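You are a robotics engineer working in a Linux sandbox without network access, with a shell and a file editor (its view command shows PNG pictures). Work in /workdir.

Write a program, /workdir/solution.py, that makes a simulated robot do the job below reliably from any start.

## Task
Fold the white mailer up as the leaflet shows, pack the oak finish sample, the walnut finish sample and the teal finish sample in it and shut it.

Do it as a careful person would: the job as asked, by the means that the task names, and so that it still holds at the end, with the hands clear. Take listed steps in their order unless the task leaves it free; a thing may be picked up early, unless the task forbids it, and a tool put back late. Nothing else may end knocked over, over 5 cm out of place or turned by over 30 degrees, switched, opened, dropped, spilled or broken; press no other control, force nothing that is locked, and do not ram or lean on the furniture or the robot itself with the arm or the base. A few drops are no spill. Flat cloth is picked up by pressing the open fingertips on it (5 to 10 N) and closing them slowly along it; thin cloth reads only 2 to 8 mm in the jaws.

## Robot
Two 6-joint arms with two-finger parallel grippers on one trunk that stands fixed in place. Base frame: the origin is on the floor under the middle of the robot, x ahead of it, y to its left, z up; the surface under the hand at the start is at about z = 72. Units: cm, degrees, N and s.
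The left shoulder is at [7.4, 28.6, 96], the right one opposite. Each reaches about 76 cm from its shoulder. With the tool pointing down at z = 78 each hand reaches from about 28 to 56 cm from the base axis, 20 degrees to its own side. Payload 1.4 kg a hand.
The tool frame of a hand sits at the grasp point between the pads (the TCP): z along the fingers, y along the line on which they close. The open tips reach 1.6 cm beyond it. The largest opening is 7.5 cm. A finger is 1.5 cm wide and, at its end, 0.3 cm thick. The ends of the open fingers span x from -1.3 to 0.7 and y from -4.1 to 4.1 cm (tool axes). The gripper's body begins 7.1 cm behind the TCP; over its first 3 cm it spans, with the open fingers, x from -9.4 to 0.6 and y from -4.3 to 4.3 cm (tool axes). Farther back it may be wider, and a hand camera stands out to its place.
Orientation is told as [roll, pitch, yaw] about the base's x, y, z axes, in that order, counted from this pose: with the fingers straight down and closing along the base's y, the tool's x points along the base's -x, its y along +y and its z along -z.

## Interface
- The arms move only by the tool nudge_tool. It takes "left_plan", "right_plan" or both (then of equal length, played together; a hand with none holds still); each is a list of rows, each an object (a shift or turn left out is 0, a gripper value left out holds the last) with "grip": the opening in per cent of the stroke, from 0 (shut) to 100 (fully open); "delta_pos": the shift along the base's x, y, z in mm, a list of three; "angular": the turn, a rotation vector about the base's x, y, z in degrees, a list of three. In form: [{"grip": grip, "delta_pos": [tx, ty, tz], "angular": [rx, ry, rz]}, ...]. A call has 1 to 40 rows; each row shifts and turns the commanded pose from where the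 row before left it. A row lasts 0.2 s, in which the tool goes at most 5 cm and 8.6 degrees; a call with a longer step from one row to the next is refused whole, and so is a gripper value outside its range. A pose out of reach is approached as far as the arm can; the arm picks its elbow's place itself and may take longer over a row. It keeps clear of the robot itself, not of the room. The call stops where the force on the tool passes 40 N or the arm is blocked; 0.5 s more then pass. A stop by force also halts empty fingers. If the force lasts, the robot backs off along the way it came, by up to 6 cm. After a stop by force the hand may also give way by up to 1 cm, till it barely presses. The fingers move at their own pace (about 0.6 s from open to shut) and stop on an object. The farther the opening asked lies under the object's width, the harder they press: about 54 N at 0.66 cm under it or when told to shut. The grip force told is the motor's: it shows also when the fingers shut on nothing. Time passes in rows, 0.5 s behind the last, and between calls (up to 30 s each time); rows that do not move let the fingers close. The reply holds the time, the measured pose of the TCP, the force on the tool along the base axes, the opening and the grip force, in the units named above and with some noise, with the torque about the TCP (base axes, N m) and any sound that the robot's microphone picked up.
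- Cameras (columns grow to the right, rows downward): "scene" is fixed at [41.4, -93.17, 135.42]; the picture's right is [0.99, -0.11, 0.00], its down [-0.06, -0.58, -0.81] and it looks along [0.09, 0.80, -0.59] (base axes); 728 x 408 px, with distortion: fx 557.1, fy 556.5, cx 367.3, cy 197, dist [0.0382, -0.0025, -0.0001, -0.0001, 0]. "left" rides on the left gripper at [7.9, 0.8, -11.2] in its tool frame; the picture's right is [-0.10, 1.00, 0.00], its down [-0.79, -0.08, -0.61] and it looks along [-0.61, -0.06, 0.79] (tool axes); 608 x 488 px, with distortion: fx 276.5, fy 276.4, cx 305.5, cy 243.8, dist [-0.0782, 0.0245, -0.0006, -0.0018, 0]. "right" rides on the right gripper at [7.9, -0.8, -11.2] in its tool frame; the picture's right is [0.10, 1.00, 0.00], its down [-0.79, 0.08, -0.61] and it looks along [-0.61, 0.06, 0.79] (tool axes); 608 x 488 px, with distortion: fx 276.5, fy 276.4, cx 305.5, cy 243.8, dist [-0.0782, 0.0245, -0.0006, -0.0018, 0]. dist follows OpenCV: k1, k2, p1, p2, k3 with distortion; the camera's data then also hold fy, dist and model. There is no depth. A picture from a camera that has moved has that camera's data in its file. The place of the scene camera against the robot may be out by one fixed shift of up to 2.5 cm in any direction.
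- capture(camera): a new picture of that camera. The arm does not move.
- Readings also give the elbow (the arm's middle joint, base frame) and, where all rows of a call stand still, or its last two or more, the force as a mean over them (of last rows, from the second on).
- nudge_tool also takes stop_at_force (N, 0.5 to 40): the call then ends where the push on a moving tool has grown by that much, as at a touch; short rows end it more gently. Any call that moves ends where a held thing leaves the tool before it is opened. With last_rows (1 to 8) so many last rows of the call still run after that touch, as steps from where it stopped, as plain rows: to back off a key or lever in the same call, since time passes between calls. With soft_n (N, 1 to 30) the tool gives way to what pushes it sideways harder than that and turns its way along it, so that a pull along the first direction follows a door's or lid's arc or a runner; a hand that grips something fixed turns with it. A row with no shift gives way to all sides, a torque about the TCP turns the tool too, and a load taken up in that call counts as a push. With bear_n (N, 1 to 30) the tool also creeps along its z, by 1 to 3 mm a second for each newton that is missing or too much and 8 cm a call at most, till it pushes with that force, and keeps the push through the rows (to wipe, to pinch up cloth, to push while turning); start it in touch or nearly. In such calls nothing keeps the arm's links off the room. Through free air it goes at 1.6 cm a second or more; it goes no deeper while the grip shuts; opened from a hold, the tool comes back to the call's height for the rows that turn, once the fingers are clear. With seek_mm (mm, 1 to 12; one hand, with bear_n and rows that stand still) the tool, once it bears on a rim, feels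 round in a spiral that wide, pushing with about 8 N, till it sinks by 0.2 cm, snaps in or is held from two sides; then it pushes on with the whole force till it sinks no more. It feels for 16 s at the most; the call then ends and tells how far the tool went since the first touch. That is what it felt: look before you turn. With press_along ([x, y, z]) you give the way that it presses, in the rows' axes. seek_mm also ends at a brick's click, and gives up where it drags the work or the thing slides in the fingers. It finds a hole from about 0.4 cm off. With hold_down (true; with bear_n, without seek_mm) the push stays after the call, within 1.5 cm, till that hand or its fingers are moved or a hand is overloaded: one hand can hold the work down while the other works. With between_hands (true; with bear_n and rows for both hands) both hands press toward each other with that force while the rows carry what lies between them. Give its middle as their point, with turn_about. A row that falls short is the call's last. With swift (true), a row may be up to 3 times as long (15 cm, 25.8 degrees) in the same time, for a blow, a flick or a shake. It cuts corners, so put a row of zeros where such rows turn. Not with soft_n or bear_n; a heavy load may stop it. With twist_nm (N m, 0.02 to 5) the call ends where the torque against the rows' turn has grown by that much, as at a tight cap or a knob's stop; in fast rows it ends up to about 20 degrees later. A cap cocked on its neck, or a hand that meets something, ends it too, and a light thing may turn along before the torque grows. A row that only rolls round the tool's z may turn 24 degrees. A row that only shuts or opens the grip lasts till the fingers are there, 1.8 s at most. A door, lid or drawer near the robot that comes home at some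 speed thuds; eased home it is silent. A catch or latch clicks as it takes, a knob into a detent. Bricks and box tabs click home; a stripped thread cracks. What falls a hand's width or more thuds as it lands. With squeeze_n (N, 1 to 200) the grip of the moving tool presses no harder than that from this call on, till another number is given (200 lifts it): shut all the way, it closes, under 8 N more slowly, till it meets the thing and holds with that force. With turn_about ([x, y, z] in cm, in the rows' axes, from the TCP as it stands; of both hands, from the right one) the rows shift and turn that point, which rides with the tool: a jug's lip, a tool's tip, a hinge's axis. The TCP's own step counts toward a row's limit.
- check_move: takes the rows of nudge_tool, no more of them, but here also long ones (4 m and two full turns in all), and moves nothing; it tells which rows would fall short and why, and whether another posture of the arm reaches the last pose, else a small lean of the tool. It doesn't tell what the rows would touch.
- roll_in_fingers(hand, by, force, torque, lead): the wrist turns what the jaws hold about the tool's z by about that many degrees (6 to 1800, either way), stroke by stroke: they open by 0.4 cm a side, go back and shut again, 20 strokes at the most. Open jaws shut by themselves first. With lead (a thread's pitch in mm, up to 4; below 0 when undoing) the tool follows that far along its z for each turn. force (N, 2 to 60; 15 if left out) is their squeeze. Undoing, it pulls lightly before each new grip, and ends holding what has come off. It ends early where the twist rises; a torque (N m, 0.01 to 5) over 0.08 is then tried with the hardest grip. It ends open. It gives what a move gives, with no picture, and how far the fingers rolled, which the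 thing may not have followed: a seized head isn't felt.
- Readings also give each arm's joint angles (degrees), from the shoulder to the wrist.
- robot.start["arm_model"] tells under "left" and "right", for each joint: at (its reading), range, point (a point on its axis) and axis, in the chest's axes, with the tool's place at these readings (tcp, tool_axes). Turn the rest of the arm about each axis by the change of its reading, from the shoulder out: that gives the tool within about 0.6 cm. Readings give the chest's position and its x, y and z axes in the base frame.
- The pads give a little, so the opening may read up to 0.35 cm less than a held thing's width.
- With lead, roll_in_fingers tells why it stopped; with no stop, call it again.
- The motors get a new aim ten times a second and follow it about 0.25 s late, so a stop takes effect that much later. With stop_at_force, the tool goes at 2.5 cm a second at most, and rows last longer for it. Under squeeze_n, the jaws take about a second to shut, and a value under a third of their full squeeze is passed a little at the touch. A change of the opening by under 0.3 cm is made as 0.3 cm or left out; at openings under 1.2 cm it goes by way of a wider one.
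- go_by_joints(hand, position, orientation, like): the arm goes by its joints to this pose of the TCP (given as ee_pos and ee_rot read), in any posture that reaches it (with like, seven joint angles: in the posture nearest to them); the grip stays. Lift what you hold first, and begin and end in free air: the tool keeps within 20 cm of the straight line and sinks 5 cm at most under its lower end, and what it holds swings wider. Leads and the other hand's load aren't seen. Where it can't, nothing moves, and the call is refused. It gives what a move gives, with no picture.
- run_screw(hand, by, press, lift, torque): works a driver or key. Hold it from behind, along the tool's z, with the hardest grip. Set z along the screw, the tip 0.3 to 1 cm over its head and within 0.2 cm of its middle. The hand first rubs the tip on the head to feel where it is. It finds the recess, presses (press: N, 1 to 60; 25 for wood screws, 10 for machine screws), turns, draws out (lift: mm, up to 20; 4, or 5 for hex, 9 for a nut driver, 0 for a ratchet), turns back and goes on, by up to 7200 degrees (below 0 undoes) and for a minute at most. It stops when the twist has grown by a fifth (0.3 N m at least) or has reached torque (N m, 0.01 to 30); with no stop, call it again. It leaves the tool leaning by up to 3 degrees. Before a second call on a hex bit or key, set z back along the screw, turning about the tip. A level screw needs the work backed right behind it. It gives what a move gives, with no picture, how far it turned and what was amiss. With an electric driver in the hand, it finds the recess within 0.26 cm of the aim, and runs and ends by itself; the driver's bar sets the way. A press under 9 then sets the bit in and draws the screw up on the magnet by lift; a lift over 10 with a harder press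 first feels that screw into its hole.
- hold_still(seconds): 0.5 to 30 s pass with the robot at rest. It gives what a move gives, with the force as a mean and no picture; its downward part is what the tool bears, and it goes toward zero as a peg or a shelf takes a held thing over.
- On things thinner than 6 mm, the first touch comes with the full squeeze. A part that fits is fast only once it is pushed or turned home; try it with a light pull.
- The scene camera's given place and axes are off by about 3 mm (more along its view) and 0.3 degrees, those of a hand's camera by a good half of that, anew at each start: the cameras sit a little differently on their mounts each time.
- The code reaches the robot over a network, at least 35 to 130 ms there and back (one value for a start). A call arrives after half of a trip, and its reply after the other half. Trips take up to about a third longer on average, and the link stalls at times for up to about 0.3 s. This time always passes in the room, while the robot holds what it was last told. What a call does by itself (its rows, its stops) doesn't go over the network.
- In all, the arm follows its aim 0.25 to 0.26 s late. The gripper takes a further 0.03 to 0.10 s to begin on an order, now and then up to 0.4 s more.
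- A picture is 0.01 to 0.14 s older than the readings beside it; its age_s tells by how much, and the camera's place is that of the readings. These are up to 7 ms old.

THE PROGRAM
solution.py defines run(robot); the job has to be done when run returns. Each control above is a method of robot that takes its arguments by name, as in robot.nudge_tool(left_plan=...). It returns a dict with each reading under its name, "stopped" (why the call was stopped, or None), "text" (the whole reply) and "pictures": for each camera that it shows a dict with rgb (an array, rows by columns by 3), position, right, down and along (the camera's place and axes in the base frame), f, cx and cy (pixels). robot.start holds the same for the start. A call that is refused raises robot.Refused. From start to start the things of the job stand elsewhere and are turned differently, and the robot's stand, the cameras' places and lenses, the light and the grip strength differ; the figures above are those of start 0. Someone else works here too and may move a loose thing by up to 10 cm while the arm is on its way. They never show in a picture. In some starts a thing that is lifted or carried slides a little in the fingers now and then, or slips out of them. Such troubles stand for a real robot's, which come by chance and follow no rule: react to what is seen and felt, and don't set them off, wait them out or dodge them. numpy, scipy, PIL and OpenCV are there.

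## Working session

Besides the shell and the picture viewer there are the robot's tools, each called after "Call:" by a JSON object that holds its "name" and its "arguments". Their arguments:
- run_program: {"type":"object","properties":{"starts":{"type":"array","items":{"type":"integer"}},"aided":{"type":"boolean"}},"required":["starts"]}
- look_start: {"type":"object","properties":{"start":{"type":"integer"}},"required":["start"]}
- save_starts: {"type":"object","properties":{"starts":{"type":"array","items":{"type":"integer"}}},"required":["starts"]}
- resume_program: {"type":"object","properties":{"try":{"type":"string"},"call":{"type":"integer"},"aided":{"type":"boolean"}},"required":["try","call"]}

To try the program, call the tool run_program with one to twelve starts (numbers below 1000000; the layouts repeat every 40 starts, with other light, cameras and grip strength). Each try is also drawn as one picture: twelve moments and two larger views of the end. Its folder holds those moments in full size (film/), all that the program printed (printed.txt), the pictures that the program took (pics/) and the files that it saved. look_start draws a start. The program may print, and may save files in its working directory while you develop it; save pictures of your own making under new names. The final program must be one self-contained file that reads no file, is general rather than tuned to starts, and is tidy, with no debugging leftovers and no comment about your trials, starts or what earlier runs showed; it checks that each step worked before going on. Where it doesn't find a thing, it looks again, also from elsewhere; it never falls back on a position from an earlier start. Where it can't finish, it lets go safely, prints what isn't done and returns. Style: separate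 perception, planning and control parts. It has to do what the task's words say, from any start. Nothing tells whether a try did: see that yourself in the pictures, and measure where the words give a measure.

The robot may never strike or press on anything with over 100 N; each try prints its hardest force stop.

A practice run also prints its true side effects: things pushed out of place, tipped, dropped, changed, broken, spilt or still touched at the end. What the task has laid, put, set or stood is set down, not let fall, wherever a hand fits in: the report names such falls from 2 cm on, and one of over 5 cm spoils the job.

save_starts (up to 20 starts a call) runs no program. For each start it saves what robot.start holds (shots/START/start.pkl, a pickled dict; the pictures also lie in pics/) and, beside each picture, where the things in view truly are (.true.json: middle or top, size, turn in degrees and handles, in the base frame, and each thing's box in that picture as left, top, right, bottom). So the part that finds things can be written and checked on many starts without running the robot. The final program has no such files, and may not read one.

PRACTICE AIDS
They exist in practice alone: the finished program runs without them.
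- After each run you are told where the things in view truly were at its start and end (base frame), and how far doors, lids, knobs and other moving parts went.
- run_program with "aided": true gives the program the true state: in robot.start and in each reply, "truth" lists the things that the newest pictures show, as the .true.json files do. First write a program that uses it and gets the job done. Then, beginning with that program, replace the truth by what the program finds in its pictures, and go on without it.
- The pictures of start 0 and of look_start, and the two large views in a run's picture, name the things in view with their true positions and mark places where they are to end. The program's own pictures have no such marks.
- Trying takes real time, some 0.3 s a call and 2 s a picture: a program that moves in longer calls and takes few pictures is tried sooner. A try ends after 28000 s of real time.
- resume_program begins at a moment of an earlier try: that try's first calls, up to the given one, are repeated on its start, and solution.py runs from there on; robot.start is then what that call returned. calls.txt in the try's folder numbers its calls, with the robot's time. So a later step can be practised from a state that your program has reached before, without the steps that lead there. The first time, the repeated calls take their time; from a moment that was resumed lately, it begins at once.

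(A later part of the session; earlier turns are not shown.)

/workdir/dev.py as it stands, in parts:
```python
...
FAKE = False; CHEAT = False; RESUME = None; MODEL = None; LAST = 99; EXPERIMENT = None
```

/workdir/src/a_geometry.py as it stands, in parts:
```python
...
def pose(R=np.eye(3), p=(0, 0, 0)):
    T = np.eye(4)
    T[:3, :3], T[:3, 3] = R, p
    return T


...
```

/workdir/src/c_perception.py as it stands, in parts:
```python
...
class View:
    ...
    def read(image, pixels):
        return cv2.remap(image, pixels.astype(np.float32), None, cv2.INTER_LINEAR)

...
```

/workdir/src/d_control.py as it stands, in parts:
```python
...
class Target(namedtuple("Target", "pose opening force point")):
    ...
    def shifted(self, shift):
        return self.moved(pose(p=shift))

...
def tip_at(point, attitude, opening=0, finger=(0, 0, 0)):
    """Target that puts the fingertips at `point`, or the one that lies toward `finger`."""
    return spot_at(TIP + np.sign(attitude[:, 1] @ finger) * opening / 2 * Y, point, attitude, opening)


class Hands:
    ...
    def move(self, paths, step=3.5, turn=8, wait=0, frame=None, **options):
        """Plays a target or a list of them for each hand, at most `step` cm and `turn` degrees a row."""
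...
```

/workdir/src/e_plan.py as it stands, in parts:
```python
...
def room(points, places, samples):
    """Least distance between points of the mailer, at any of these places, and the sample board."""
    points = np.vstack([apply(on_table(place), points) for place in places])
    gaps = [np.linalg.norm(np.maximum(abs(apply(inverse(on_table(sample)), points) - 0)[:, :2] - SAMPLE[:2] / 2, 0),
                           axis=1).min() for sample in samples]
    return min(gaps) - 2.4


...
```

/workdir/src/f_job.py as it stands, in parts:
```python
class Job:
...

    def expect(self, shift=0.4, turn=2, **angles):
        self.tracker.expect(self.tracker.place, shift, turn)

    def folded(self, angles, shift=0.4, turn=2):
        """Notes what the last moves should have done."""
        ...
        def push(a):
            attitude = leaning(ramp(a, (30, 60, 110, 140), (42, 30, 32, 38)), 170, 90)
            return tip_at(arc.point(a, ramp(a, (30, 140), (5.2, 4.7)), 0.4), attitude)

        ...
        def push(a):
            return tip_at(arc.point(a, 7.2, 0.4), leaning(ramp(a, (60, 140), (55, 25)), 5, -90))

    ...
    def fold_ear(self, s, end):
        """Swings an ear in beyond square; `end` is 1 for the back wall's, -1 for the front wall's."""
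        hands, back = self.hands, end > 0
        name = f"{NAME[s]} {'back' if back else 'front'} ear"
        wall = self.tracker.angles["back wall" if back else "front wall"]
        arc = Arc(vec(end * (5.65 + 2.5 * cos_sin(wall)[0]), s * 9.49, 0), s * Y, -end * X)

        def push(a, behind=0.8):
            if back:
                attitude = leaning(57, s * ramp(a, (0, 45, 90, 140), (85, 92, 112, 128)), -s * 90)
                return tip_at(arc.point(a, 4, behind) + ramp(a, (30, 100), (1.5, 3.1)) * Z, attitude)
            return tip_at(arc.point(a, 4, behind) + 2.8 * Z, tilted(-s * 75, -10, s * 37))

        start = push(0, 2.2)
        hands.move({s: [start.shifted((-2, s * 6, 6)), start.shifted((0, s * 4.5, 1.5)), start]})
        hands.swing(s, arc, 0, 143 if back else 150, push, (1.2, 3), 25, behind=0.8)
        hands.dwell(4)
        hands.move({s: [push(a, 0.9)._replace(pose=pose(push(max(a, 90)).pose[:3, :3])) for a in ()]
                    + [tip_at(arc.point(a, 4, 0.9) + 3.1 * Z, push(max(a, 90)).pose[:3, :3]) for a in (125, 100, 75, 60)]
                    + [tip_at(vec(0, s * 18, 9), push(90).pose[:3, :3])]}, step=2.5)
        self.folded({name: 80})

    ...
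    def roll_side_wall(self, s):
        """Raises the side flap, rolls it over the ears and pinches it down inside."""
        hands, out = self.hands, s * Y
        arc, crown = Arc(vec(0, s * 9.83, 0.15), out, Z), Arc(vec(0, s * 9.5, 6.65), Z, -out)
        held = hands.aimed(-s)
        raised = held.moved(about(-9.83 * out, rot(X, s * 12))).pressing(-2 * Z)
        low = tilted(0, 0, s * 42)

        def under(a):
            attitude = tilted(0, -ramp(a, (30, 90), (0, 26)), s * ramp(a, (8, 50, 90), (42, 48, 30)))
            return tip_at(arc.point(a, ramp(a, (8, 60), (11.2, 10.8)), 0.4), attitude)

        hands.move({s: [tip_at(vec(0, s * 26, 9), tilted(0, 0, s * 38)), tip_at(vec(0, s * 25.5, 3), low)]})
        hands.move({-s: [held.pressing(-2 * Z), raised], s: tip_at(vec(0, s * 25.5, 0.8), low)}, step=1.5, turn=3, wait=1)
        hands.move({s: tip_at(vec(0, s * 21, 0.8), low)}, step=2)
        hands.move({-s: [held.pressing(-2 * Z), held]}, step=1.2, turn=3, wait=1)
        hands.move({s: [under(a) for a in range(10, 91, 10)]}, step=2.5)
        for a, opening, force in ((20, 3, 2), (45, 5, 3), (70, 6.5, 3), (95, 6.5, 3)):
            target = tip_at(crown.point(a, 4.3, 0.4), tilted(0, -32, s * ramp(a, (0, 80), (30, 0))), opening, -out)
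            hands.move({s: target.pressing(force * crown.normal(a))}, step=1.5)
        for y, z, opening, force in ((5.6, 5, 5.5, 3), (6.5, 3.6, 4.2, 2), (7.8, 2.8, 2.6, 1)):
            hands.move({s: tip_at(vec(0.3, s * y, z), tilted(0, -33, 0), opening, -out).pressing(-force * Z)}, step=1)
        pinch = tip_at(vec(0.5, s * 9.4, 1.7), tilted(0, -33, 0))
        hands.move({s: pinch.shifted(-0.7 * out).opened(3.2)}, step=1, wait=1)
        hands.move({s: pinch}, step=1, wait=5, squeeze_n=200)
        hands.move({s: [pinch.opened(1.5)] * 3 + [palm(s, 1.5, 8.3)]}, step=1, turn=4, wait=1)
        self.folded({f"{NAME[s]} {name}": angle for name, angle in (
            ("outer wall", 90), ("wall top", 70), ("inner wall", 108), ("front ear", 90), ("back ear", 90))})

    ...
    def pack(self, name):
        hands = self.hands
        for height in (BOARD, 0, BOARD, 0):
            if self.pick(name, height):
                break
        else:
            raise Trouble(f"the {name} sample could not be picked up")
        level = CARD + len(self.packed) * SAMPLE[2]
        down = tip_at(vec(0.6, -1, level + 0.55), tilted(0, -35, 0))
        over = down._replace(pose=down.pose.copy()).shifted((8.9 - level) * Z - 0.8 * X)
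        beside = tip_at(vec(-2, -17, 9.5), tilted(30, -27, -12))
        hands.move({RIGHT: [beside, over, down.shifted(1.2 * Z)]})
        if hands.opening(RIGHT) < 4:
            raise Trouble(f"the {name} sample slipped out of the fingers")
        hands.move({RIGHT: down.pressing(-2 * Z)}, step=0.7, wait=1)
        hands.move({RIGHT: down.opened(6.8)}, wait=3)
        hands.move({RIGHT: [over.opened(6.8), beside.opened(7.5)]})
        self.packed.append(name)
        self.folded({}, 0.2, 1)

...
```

```bash
cd /workdir && cat dev.py build.py off.py fake.py
```

```text
# ================= development harness (not part of the final program)
import base64, inspect, pickle, time, traceback, zlib
np.set_printoptions(precision=1, suppress=True, linewidth=200)
_final_run = run


class Spy:
    def __init__(s, robot):
        s._r = robot; s.start = robot.start; s.Refused = robot.Refused; s.calls = 0; s.now = {}; s.T = {}; s.t = robot.start.get('t', 0)
        s.note(robot.start); s.shown = {}
    def note(s, r):
        s.t = r.get('t', s.t); s.now = {t['name']: t for t in r.get('truth', [])}; s.T.update(s.now)
    def __getattr__(s, k):
        def f(**kw):
            r = getattr(s._r, k)(**kw); s.calls += 1; s.note(r); s.last = r; return r
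        return f
    def angles(s):
        o = {}
        for n, t in s.now.items():
            if 'now' in t: o[n.replace('white mailer ', '').replace('lid wing', 'wing').replace('tuck flap', 'tuck')] = t['now']
        return o
    def changes(s):
        o = []
        for n, a in sorted(s.angles().items()):
            if abs(a - s.shown.get(n, 0)) >= 1.5: s.shown[n] = a; o.append('%s=%.0f' % (short(n), a))
        return ' '.join(o)
    def place(s):
        m = s.now.get('white mailer')
        if not m: return None
        a = m['yaw']; v = [wrap(np.degrees(np.arctan2(t['axis'][1], t['axis'][0])) - a, 90) for t in s.now.values() if 'axis' in t and abs(t['axis'][2]) < .03]
        v = [x for x in v if abs(x) < .7]
        return np.r_[m['centre'][:2], wrap(a + 90 + (np.mean(v) if v else 0))]


def short(n): return n if ' ' not in n else ''.join(w[0] for w in n.split())
def log(*a): print(' '.join(' '.join(str(x) for x in a).split()).replace('[ ', '[').replace(' ]', ']'), file=open('log.txt', 'a'))
def caller():
    for f in inspect.stack(0)[2:]:
        if isinstance(f.frame.f_locals.get('self'), Job) or f.function.startswith('x_'): return '%s:%d' % (f.function[:12], f.lineno)
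def planar(T): return np.r_[T[:2, 3], np.degrees(np.arctan2(T[1, 0], T[0, 0]))]


def run(robot):
    spy = Spy(robot); job = Job(spy); H, E = job.hands, job.eyes; D = dict(G=None, pics=[], ck=[]); first = 0; t0 = time.process_time()
    def true_place():
        p = spy.place()
        return None if p is None or D['G'] is None else planar(D['G'] @ on_table(p))
    def box_error():
        p = true_place()
        if p is None: return ''
        e = planar(inverse(H.frame) @ on_table(p)); t = spy.now['white mailer']['tilt']
        return ('B%s' % e if np.hypot(e[0], e[1]) > .25 or abs(e[2]) > 1 else '') + (' tilt%d' % t if t > 1 else '')
    move = H.move
    def logged_move(paths, *a, **kw):
        try: move(paths, *a, **kw)
        finally:
            o = []
            for s in paths:
                e = H.frame[:3, :3].T @ (H.tip(s, WORLD) - apply(H.target[s].pose, TIP))
                o.append('%s%s%s o%.1f' % (NAME[s][0].upper(), H.tip(s), ' e%s' % e if np.linalg.norm(e) > .35 else '', H.opening(s)))
            x = {l for l in H.heard.split('\n') if any(k in l for k in ('heard', 'short by', 'stopped', 'left the')) and not l.startswith(('stops so', 'stopped: None'))}
            log('%.1f' % spy.t, caller(), *o, spy.changes(), box_error(), *[l[:150] for l in x])
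    H.move = logged_move
    picture = E.picture
    def logged_picture(s):
        tr = job.tracker; o = picture(s); p = spy.last['pictures'].get(NAME[s])
        if p: D['pics'].append(dict(s=s, pic=dict(p, rgb=None), png=cv2.imencode('.png', np.asarray(p['rgb']))[1], joints=o[1], state=tr.state.copy(), cov=tr.covariance.copy(), angles=dict(tr.angles), truth=dict(spy.now), true_place=true_place(),
                               true_angles=dict(spy.shown, **spy.angles()), tools={h: (H.tool(h, WORLD), H.opening(h)) for h in NAME}, where=caller(), t=spy.t))
        return o
    E.picture = logged_picture
    look = E.look
    def logged_look(s, loose=None, *a, **kw):
        if FAKE: return True
        fit = look(s, loose, *a, **kw); tr = job.tracker; A = spy.angles(); D['pics'][-1].update(loose=loose, args=(a, kw))
        log('  LOOK', len(D['pics']) - 1, NAME[s], 'share %.2f score %d' % (fit.share(), fit.score) if fit else 'FAILED', tr.place, box_error(),
            *['%s %.0f/%s' % (short(n), tr.angles[n], '%.0f' % A[n] if n in A else '?') for n in dict.fromkeys([*(loose or ()), *[n for n in A if abs(A[n] - tr.angles[n]) > 8]])])
        if CHEAT and true_place() is not None:
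            tr.angles.update(A); e = true_place() - tr.place
            if np.hypot(e[0], e[1]) > .6 or abs(wrap(e[2])) > 2.5: log('  CHEAT'); tr.state[:3] += np.r_[e[:2], wrap(e[2])]
            return fit or True
        return fit
    E.look = logged_look
    samples = E.samples
    def logged_samples(s, plane, span):
        o = samples(s, plane, span); D['pics'][-1].update(plane=plane, span=span); log('  SAMPLES', len(D['pics']) - 1, *['%s%s' % (k[0], v) for k, v in o.items()]); return o
    if not FAKE: E.samples = logged_samples
    def state(): return dict(tr=job.tracker.__dict__ | dict(arms=0), hands={k: v for k, v in H.__dict__.items() if k in ('command', 'grip', 'unsure')}, target={s: tuple(t) for s, t in H.target.items()},
                             job={k: v for k, v in job.__dict__.items() if k not in ('tracker', 'hands', 'eyes')}, G=D['G'], calls=spy.calls, shown=spy.shown, reply={k: v for k, v in H.reply.items() if k not in ('pictures', 'truth', 'arm_model')}, model=MODEL or {k: robot.start[k] for k in ('arm_model', 'chest position')})
    if RESUME:
        st = RESUME; job.tracker.__dict__.update(st['tr'] | dict(arms=job.tracker.arms)); H.__dict__.update(st['hands']); H.target = {s: Target(*t) for s, t in st['target'].items()}
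        job.__dict__.update(st['job']); D['G'] = st['G']; spy.calls = st['calls']; spy.shown = st['shown']; first = st['step']; H.reply = st['reply']
    steps = job.steps(); count = [0]
    def wrapped(i, text, step):
        def f():
            if i == 1 and D['G'] is None and spy.place() is not None: D['G'] = H.frame @ inverse(on_table(spy.place()))
            if not any(c['step'] == i for c in D['ck']): D['ck'].append(pickle.loads(pickle.dumps(dict(state(), step=i))))
            log('==', i, text, 'call', spy.calls)
            if i >= LAST: raise KeyboardInterrupt
            try: step()
            except Trouble as e: log('!! TROUBLE', e); raise
        return f
    job.steps = lambda: [(text, wrapped(i, text, step)) for i, (text, step) in enumerate(steps)][first:]
    real = Job; globals()['Job'] = type('J', (), dict(__new__=lambda c, r: job)); globals()['caller'].__globals__['Job0'] = real
    try:
        if FAKE: robot.attach(job, globals())
        if EXPERIMENT: EXPERIMENT(job, spy)
        else: _final_run(robot)
    except KeyboardInterrupt: pass
    except Exception: log(traceback.format_exc()); print(traceback.format_exc()[-900:])
    finally:
        log('END t %.0f cpu %.0f' % (spy.t, time.process_time() - t0), *['%s=%.0f' % (short(n), a) for n, a in spy.shown.items()])
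        pickle.dump(D['pics'], open('pics.pkl', 'wb')); pickle.dump(D['ck'], open('ck.pkl', 'wb'))


def caller():
    f = inspect.currentframe().f_back.f_back
    while f:
        if type(f.f_locals.get('self')).__name__ == 'Job' and f.f_code.co_name not in ('see', '<lambda>') or f.f_code.co_name.startswith('x_'): return '%s:%d' % (f.f_code.co_name[:12], f.f_lineno)
        f = f.f_back


FAKE = False; CHEAT = False; RESUME = None; MODEL = None; LAST = 99; EXPERIMENT = None
"""build.py [final] [cheat] [last=N] [resume=RUN_START:STEP] [x=file]"""
import sys,glob,pickle,base64,zlib
A=dict((a.split('=')+[1])[:2] for a in sys.argv[1:])
s=''.join(open(f).read() for f in sorted(glob.glob('/workdir/src/[a-z]_*.py')))
if 'final' not in A:
    s+=open('/workdir/dev.py').read()
    if 'cheat' in A: s+='CHEAT = True\n'
    if 'last' in A: s+=f"LAST = {A['last']}\n"
    if 'x' in A: s+=open('/workdir/'+A['x']+'.py').read()
    if 'resume' in A:
        r,k=A['resume'].split(':');r=r.split('_');d=glob.glob(f'/workdir/runs/{int(r[0]):03d}_start'+(r[1] if len(r)>1 else '*'))[0]
        ck=[c for c in pickle.load(open(d+'/ck.pkl','rb')) if c['step']==int(k)][0]
        s+="RESUME = pickle.loads(zlib.decompress(base64.b64decode(%r)))\nMODEL = RESUME['model']\n"%base64.b64encode(zlib.compress(pickle.dumps(ck)))
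        s+='''def _init(self, start):
    self.arms = {s: Arm(MODEL['arm_model'][name], np.array(MODEL['chest position'], float)) for s, name in NAME.items()}
    self.__dict__.update(RESUME['tr'] | dict(arms=self.arms))
Tracker.__init__ = _init
_hinit = Hands.__init__
def _hands(self, robot, tracker):
    robot.start = dict(robot.start, **RESUME['reply']); _hinit(self, robot, tracker)
Hands.__init__ = _hands
'''
        print('resume',d.split('/')[-1],'call',ck['calls'])
open('/workdir/solution.py','w').write(s);compile(s,'s','exec')
"""offline check: off.py START [-v] [seed]"""
import sys,pickle,numpy as np,os,glob
sys.path.insert(0,'/workdir/tmp')
import model as M; from geo import truth,start,mframe
from scipy.spatial.transform import Rotation as Rot
PLAT=dict(p=M.box((-20,15),(-36,36),(79,85.3)))
VERB='-v' in sys.argv;CARDS='-c' in sys.argv
class Fake:
    class Refused(Exception): pass
    def __init__(s,n,seed):
        st=start(n);s.start=st;s.T=truth(n);s.t=0;s.seed=seed;s.out=[];s.hist=[]
        s.P={h:M.H(M.rmat(st[h+'_ee_rot']),st[h+'_ee_pos']) for h in M.KIN}; s.q={h:np.delete(st[h+'_joint angles'],2) for h in M.KIN}; s.o={h:7.5 for h in M.KIN}
    def attach(s,job,g):
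        s.job=job;s.g=g;tr=job.tracker;c,a=mframe(s.T);p=np.r_[c,g['wrap'](np.degrees(a)+90)]
        if s.seed: tr.state[3:]+=np.random.default_rng(s.seed).normal(size=36)*np.tile(g['Arm'].SPREAD,2)
        ex=tr.expect
        def expect(*a): ex(*a);tr.state[:3]=p;tr.expect=ex
        tr.expect=expect
        def samples(h,plane,span):
            return {k:np.r_[np.array(s.T[k+' finish sample']['centre'][:2])-plane[:2,3],s.T[k+' finish sample']['yaw']] for k in g['SAMPLES']}
        job.eyes.samples=samples
        aim=g['Arm'].aim;s.miss=0
        def aim0(arm,goal,force,point,joints,error):
            c,j=aim(arm,goal,force*0,point,joints,error);T=arm.true_tool(j+arm.sag(j),error)
            s.miss=max(s.miss,np.linalg.norm((T-goal)[:3,3])+.2*np.linalg.norm(g['turn_vector'](T[:3,:3]@goal[:3,:3].T)));return c,j
        g['Arm'].aim=aim0
    def reply(s):
        r=dict(t=round(s.t,1),stopped=None,text='',pictures={})
        for h in M.KIN:
            r.update({h+'_ee_pos':s.P[h][:3,3].copy(),h+'_ee_rot':Rot.from_matrix(s.P[h][:3,:3]@M.R0).as_euler('xyz',degrees=True),h+'_opening':s.o[h],h+'_joint angles':np.insert(s.q[h],2,0)})
        w=s.g['caller']() or ''
        if w.startswith(('pick','pack')): r['right_opening']=max(5.2,s.o['right'])
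        if w.startswith('press_home'): r['text']='click'
        return r
    def hold_still(s,seconds): s.t+=seconds;return s.reply()
    def nudge_tool(s,left_plan=None,right_plan=None,**kw):
        pl={h:p for h,p in (('left',left_plan),('right',right_plan)) if p}; n=len(next(iter(pl.values()))); s.t+=0.2*n+0.6;g=s.g;tr=s.job.tracker
        cl=(99,'','');pc=(99,'');err=0;low=(99,'');lim={h:99 for h in pl};cards={};S_={'left':1,'right':-1}
        PP=g['panel_poses'](tr.angles);ob={k:M.ap(g['on_table'](tr.place)@PP[k],[[x,y,z] for x,y in P.outline for z in(0,.3)]) for k,P in g['PANELS'].items()}
        ob.update({k:M.ap(g['on_table'](v),M.box((-4,4),(-2.6,2.6),(0,3))) for k,v in s.job.samples.items() if k not in s.job.packed})
        for i in range(n):
            for h,p in pl.items():
                r=p[i];T=s.P[h];T[:3,3]+=np.array(r.get('delta_pos',[0,0,0]))/10;T[:3,:3]=Rot.from_rotvec(r.get('angular',[0,0,0]),degrees=True).as_matrix()@T[:3,:3]
                if 'grip' in r: s.o[h]=r['grip']*0.075
                s.q[h],e=M.KIN[h].ik(T,s.q[h]);err=max(err,e);lim[h]=min(lim[h],np.abs(s.q[h][:,None]-M.KIN[h].lim).min())
            if i%2==0 or i==n-1:
                S={h:M.arm_shapes(h,s.q[h],s.o[h]) for h in M.KIN}
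                cl=min(cl,M.clearance(S['left'],S['right'],skip=()))
                for h in pl:
                    pc=min(pc,M.clearance({k:v for k,v in S[h].items() if k not in('upper','elbow')},PLAT,skip=())[:2])
                    pc=min(pc,(min(v[:,0].min() for k,v in S[h].items() if k in('cam','rod','motor','m5','rail'))-11,'x11'))
                    arm=tr.arms[S_[h]];Tt=arm.true_tool(s.q[h]+arm.sag(s.q[h]),tr.error(S_[h]));hs={k:M.ap(Tt,v) for k,v in M.hand_shapes(s.o[h]).items()}
                    low=min(low,min((v[:,2].min()-72,k) for k,v in hs.items() if k not in('f1','f2')))
                    if CARDS:
                        for k,v in ob.items():
                            d=M.clearance(hs,{k:v},skip=())
                            if d[0]<.6: key=h[0]+'.'+(k if ' ' not in k else ''.join(w[0] for w in k.split()))+('' if d[1] in('f1','f2') else ':'+d[1]);cards[key]=min(cards.get(key,9),d[0])
        bad=err>0.1 or s.miss>.3 or cl[0]<2.5 or pc[0]<2 or low[0]<0.5
        if bad or VERB or cards: print('!!' if bad else '  ',g['caller'](),*(['ik%.1f'%err]*bool(err>.1)+['miss%.1f'%s.miss]*bool(s.miss>.3)+['arms %.1f %s %s'%cl]*(cl[0]<4)+['plat %.1f %s'%pc]*bool(pc[0]<3)+['low %.1f %s'%low]*bool(low[0]<1)),*['%s%s'%(k,'' if d<.05 else '~%.1f'%d) for k,d in cards.items()],*[f'{h[0]}{np.round(s.q[h]).astype(int)}' for h in pl if bad or VERB],np.round(tr.place) if bad else '')
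        s.miss=0
        return s.reply()
if __name__=='__main__':
    a=[int(x) for x in sys.argv[1:] if x[0]!='-'];os.chdir('/tmp');open('log.txt','w')
    src=''.join(open(f).read() for f in sorted(glob.glob('/workdir/src/[a-z]_*.py')))+open('/workdir/dev.py').read()+'FAKE=True\n'
    f=Fake(a[0],a[1] if len(a)>1 else 0);g={};exec(compile(src,'/workdir/solution.py','exec'),g);g['run'](f);print('time',round(f.t))
"""offline check: python fake.py START [x y]"""
import sys,pickle,numpy as np,os
sys.path.insert(0,'/workdir/tmp')
import model as M; from geo import truth,start
from scipy.spatial.transform import Rotation as Rot
PLAT=dict(p=M.box((-20,15),(-36,36),(79,85.3)))
class Fake:
    class Refused(Exception): pass
    fake=True
    def __init__(s,st,T):
        s.start=dict(st,truth=list(T.values())); s.T=T; s.tag=''; s.obst=None; s.t=0
        s.P={h:M.H(M.rmat(st[h+'_ee_rot']),st[h+'_ee_pos']) for h in M.KIN}; s.q={h:np.delete(st[h+'_joint angles'],2) for h in M.KIN}; s.o={h:7.5 for h in M.KIN}; s.hist=[]; s.sunk={}
    def reply(s):
        r=dict(t=round(s.t,1),stopped=None,text='',truth=list(s.T.values()),pictures={})
        for h in M.KIN:
            r.update({h+'_ee_pos':s.P[h][:3,3].copy(),h+'_ee_rot':Rot.from_matrix(s.P[h][:3,:3]@M.R0).as_euler('xyz',degrees=True),h+'_force':[0,0,0],h+'_opening':s.o[h],h+'_finger_force':0,h+'_joint angles':np.insert(s.q[h],2,0)})
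        return r
    def setcmd(s,cmd):
        for h,(p,R) in cmd.items(): s.P[h]=M.H(R,p)
    def capture(s,camera): return s.reply()
    def hold_still(s,seconds): s.t+=seconds;return s.reply()
    def nudge_tool(s,left_plan=None,right_plan=None,**kw):
        pl={h:p for h,p in (('left',left_plan),('right',right_plan)) if p}; n=len(next(iter(pl.values()))); s.t+=0.2*n+0.6
        bc=(99,'','');cl=(99,);pc=(99,);err=0;low=(99,);lim={h:99 for h in pl}
        for i in range(n):
            for h,p in pl.items():
                r=p[i];T=s.P[h];T[:3,3]+=np.array(r.get('delta_pos',[0,0,0]))/10;T[:3,:3]=Rot.from_rotvec(r.get('angular',[0,0,0]),degrees=True).as_matrix()@T[:3,:3]
                if 'grip' in r: s.o[h]=r['grip']*0.075
                s.sunk[h]=max(0,72-min(M.ap(T,[0,g*s.o[h]/2,1.6])[2] for g in(1,-1)));s.q[h],e=M.KIN[h].ik(T,s.q[h]);err=max(err,e);lim[h]=min(lim[h],np.abs(s.q[h][:,None]-M.KIN[h].lim).min())
            if i%2==0 or i==n-1:
                S={h:M.arm_shapes(h,s.q[h],s.o[h]) for h in M.KIN}
                cl=min(cl,M.clearance(S['left'],S['right'],skip=()))
                for h in pl:
                    if s.obst is not None: bc=min(bc,M.clearance({h[0]+'.'+k:v for k,v in S[h].items()},s.obst,skip=()))
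                    pc=min(pc,M.clearance({k:v for k,v in S[h].items() if k not in('upper','elbow')},PLAT,skip=()))
                    pc=min(pc,(min(v[:,0].min() for k,v in S[h].items() if k in('cam','rod','motor','m5','rail'))-13,'x13'))
                    low=min(low,min((v[:,2].min()-72+s.sunk[h],k) for k,v in S[h].items() if k not in('f1','f2')))
        s.hist.append((s.tag,{h:M.arm_shapes(h,s.q[h],s.o[h]) for h in M.KIN}))
        bad=err>0.1 or cl[0]<1.5 or pc[0]<2 or low[0]<0.3 or bc[0]<0.7
        if bad or VERB: print('!!' if bad else '  ',s.tag,'ik%.1f'%err,'arms %.1f %s %s'%cl,'plat %.1f %s'%pc[:2],'low %.1f %s'%low,'card %.1f %s %s'%bc if bc[0]<90 else '',*[f'{h[0]}{np.round(s.q[h]).astype(int)} lim{lim[h]:.0f}' for h in pl])
        return s.reply()
VERB='-v' in sys.argv
if __name__=='__main__':
    a=[x for x in sys.argv[1:] if x!='-v'];T=truth(int(a[0]))
    if len(a)>1: T['white mailer'].update(tilt=0,centre=[float(a[1]),float(a[2]),72.1],yaw=-90+(float(a[3]) if len(a)>3 else 0))
    st=start(int(a[0]))
    if 'None' not in open('/workdir/resume.py').read(): r=pickle.load(open('/workdir/tmp/resume.pkl','rb'));st.update(r);T.update({t['name']:t for t in r.get('truth',[])})
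    f=Fake(st,T);g={};exec(open('/workdir/solution.py').read(),g);os.chdir('/tmp');g['run'](f);print('time',round(f.t))
    pickle.dump(f.hist,open('/workdir/tmp/hist.pkl','wb'))
```

```bash
cd /workdir && python - <<'E'
import re
s=open('dev.py').read()
s=s.replace("if not any(c['step'] == i for c in D['ck']):","if not FAKE and not any(c['step'] == i for c in D['ck']):")
open('dev.py','w').write(s)
s=open('src/f_job.py').read()
s=s.replace('''    def expect(self, shift=0.4, turn=2, **angles):
        self.tracker.expect(self.tracker.place, shift, turn)

''','')
s=s.replace('''        hands.move({s: [push(a, 0.9)._replace(pose=pose(push(max(a, 90)).pose[:3, :3])) for a in ()]
                    + [tip_at(''','''        hands.move({s: [tip_at(''')
s=s.replace("over = down._replace(pose=down.pose.copy()).shifted(","over = down.shifted(")
open('src/f_job.py','w').write(s)
s=open('src/e_plan.py').read()
s=s.replace("points) - 0)[:, :2]","points))[:, :2]")
open('src/e_plan.py','w').write(s)
E
time python off.py 21 2>&1 | tail -60; cat /tmp/log.txt | tail -5
```

```text
!! stand_back_w:982 arms 2.2 rail f1 r[45 75 35 31 73 70] [41. 11. 80.]
!! fold_front_w:1026 arms 2.3 f2 f1 r[35 54 89  4 69 61] [41. 11. 80.]
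!! roll_side_wa:1162 arms 2.2 root f1 r[ 50  39  97  22 113  45] [40. 11.  0.]
!! roll_side_wa:1164 arms 2.4 root f1 r[ 50  41  98  18 114  45] [40. 11.  0.]
!! let_go:1096 arms 1.3 root m5 l[ 19  21 118  39  64 -69] [40. 11.  0.]
!! lock_right_w:1198 miss21.2 arms 2.9 root m5 low -10.9 rail l[ -3 106  26  76  35 -19] [40. 11.  0.]
!! lock_right_w:1199 low -10.0 rail l[ -4  61  68  64  35 -17] [40. 11.  0.]
!! lock_right_w:1203 ik0.1 miss4.3 l[-22  59  66  88  43 -44] [40. 11.  0.]
!! fold_ear:1116 miss5.4 l[-11  95  18  88  36 -27] [42. 11.  0.]
!! shut_lid:1382 arms 2.1 cam rail r[ 54  29 131 -36  82 -90] [42. 11.  0.]
The mailer is folded, packed and shut.
time 495
483.8 shut_lid:1389 L[-3.2 0.1 7.] o0.0
485.0 shut_lid:1389 L[-3.2 0.1 7.] o0.0
490.2 shut_lid:1391 L[-3.2 3.1 16.] o0.0
494.8 shut_lid:1392 R[-7. -12. 19.] o7.5 L[-7. 12. 19.] o7.5
END t 495 cpu 30
real	0m30.088s
user	0m30.229s
sys	0m0.048s
```

```bash
cd /workdir && cat pc.py | head -120; wc -l tmp/chain.txt
```

```text
def flat(s,psi,l=65): return lean(l,s*(90+psi),s*-180+0)@np.eye(3) if 0 else rot(Z,s*psi)@ori(0,0,s*l)
def wing(b,s,dwell=8):
    H='L' if s>0 else 'R';k='lr'[s<0]+'lw';n=s*Y;u=-X
    pose=lambda a:flat(s,np.interp(a,[0,45,90,165],[15,35,30,60]))
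    def W(a,F,off=0.5):
        c,sn=cs(a);hinge=np.array([np.interp(a,[0,25,70,110],[5.65,5.0,5.1,5.9]),s*8.75,12.6]);r=np.interp(a,[0,30,110,140],[3.8,4.6,4.6,4.2])
        return at(hinge+r*(n*c+u*sn)+off*(n*sn-u*c),pose(a),f=F*(u*c-n*sn)*(not b.fake))
    p=W(0,0,2.4)
    b.go('w0',**{H:[at([3,s*20,13],pose(0)),at([8,s*17,12.6],pose(0)),p]},free='')
    for A in ((0,15,30),(45,60),(75,90),(105,120),(135,150),(160,)): b.go(k,**{H:[W(a,2.3) for a in A]},v=1.5,free=k)
    b.note(b.r.hold_still(seconds=dwell));b.log('dwell',b.angles());b.A[k]=88
    b.go('w1',**{H:[W(a,0,1) for a in (150,125,100,75)]},v=2.5,free=k)
    b.go('w2',**{H:at([-1,s*15,14],pose(70))},free=k)
def unwall(b,s):
    H='L' if s>0 else 'R';h=HN[H];p,R=b.meas(h);p,R=b.Q.T@(p-b.o),b.Q.T@R
    b.go('un0',**{H:(p,R,0,None)},v=1,w=3,wait=1)
    b.go('un1',**{H:[(p,R,3,None)]},wait=2)
    b.go('un2',**{H:[(p+[0,0,5],R,3,None),(p+[-1,s*5,10],flat(s,45,50),3,None)]},v=2.5,free='low liw lwt row riw rwt lbe lfe rbe rfe')
def corner(b,s):
    H='L' if s>0 else 'R';P=ori(0,-54,0);p=np.array([-1.6,s*9.5,4.8])
    b.go('c0',**{H:[at(p+[-4,s*5,8],P,3.5),at(p+[-1.5,0,5],P,3.5),at(p,P,3.5)]},v=2.5,free='low liw lwt row riw rwt lbe lfe rbe rfe')
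    b.go('c1',**{H:at(p,P,0)},wait=4,squeeze_n=30)
    return grabbed(b,s)
def frame(z,x): z=unit(z);x=unit(x-z*(x@z));return np.column_stack([x,np.cross(z,x),z])
def sample(b,name,level):
    c=[(36.9,-24.5),(45.8,-25),(54.8,-25.6)][level];yaw=86;R=rot(Z,yaw)@ori(0,-35,0)
    p=np.array([c[0],c[1],73.9])
    b.go('p0',R=[at(p+12*Z,R,7.3),at(p+3*Z,R,7.3)],world=True)
    b.cap('right')
    b.go('p1',R=at(p,R,7.3),world=True,v=1.5,wait=1)
    b.go('p2',R=at(p,R,0),world=True,wait=4,squeeze_n=25)
    b.go('p3',R=at(p+9*Z,R,0),world=True)
    P=ori(0,-35,0);q=np.array([0.7,-1,0.3+1.6*level+0.5])
    b.go('p4',R=[at([-2,-16,10],ori(30,-25,-10),0),at([-0.5,-1,10],P,0),at(q+1.2*Z,P,0)],free='')
    b.go('p5',R=at(q,P,0,f=-2*Z),v=0.7,wait=1)
    b.go('p6',R=at(q,P,6.8),wait=3)
    b.go('p7',R=[at([-0.5,-1,10],P,6.8),at([-2,-16,11],ori(30,-25,-10),7)],free='')
    b.cap('left');b.log(name,b.now.get(name+' finish sample'))
def tuck(b):
    C=np.array([5.65,0,17.65]);U=lambda a:-X*cs(a)[1]+Z*cs(a)[0];nf=not b.fake
    def pose(a): c,s=cs(np.interp(a,[0,50],[56,42]));z=-c*U(a)+s*Y;return frame(z,-U(a))
    W=lambda a,g,d=0:at(C+3.9*U(a)-3.5*Y-d*pose(a)[:,2]+Z*np.interp(a,[0,90],[0.5,1.0]),pose(a),g)
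    b.go('t0',R=[at([0,-18,22],pose(10),4),W(0,4,7),W(0,4)],v=2.5,free='tuck')
    b.go('t1',R=W(0,0),wait=4,squeeze_n=20)
    for a in (30,60): b.go('t2',R=[W(a-20,0),W(a-10,0),W(a,0)],w=5,free='tuck')
    b.go('t2',R=[W(70,0),W(80,0)],w=5,wait=2,free='tuck')
    bias=nf*(tipm(b,'R')-(C+3.9*U(80)-3.5*Y))*[0,0,1];b.log('bias',bias)
    P=pose(78);g=2.4;h=C-3.5*Y+0.3*X+bias
    Q=lambda a,F,g=g,r=4.1,am=None:at(h+r*U(a)-0.15*U(a+90),P,g,Z,f=F*U((a if am is None else am)+90)*nf)
    b.go('t3',R=[Q(82,3,0.8),Q(84,5)],v=0.6,wait=1,free='tuck',squeeze_n=200)
    a=82;F=5.5
    for k in range(12):
        t=min(a+15,160);b.go('tuck',R=Q(t,F,am=(a+t)/2),v=0.8,wait=1,free='tuck lid')
        p,R=b.meas('right');d=b.Q.T@(p+R@[0,np.sign(R[2,1])*g/2,1.6]-b.o)-h
        am=np.degrees(np.arctan2(-d[0],d[2]))%360 if nf else t;rm=np.hypot(d[0],d[2]);stall=F>=11 and am<a+2
        F=np.clip(F+2*np.radians(t-am)*rm,0,11);a=am;b.log('   am %.0f rm %.1f F %.1f'%(am,rm,F))
        if a>=152 or stall: break
    b.note(b.r.hold_still(seconds=8));b.log('dwell',b.angles());b.A['tuck']=88
    b.go('t5',R=[Q(a,0) for a in (130,105,85)],v=1.5,free='tuck')
    p,R,g,f=Q(85,0);b.go('t6',R=(p-R[:,2]*6,R,g,None),free='tuck')
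def shut(b):
    C=np.array([5.65,0,6.65]);U=lambda a:-X*cs(a)[1]+Z*cs(a)[0];P=flat(1,35,52);nf=not b.fake
    lo=-np.sign(P[2,1]);fl='lid fw'
    def top(a,pre=0,F=2):
        c=C+11.15*U(a)+1*Y;t=C+9.2*U(a)-U(a+90)*0.15;k=np.clip((a-46)/12,0,1)
        p=(1-k)*(c-P@[0.65,lo*0.8,-0.6])+k*(t-P@[0.3,lo*0.25,1.6])
        return (p,P,0,(nf*(F*U(a+90)-pre*U(a)),c))
    up=lambda w,d:(w[0]+d,w[1],w[2],None)
    T=lambda x,z,F=0:at([x,-0.5,z+1+1.2*nf],lean(55,-116,-95),f=F*X*nf)
    b.go('h0',R=[T(-8,8),T(-7.5,4.5),T(-6.2,4.2)],L=[up(top(0),[-4,6,5]),up(top(0),[0,0,2.5])],free='fw',squeeze_n=200)
    b.cap('left','right')
    b.go('h1',L=top(0,4,0),v=1,wait=1,free=fl+' fw')
    for A in ((5,10,15),(20,25,30),(35,40,45)):
        b.A['lid']=A[-1];b.go('lid',L=[top(a,np.interp(a,[15,45],[4,1])) for a in A],v=1,free=fl)
    b.cap('left','right')
    def K(a,t,F,r=3.8,off=0.15):
        return at(C+11*U(a)+r*U(a+t)-off*U(a+t+90)+[0,-0.5,2.2*nf+0.5],lean(55,-116,-95),f=F*U(a+t+90)*nf)
    b.A['lid']=52;b.go('rise',R=[T(-8.5,5),T(-9,10.5)],L=[top(45,1),top(50)],v=1.5,free=fl)
    b.go('in',R=[K(49,80,0,off=2.2),K(49,80,1),K(49,92,3.5)],v=1,wait=1,free=fl+' tuck')
    b.go('in',R=[K(49,104,5),K(49,115,6)],v=1,wait=1,free=fl+' tuck')
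    b.cap('left','right')
    for a,t in ((56,115),(62,112),(68,106)):
        b.A['lid']=a;b.go('lid',L=top(a,0,3),R=K(a,t,5,3.4),v=1,wait=1,free=fl+' fw tuck')
    b.cap('left','right')
    b.go('out',R=[K(68,100,0,3,1),T(-9,10)],v=1.5)
    b.go('lid',L=[top(a) for a in (78,84,90)],v=1,wait=1)
    for F in (6,12,20): b.go('hold',L=top(90,0,F),v=0.7,wait=2)
    b.note(b.r.hold_still(seconds=5))
    b.go('up',L=[top(90,0,0),up(top(90),[0,0,9])],v=1.5)
    b.note(b.r.hold_still(seconds=10));b.cap('left','right','scene')
248 tmp/chain.txt
```

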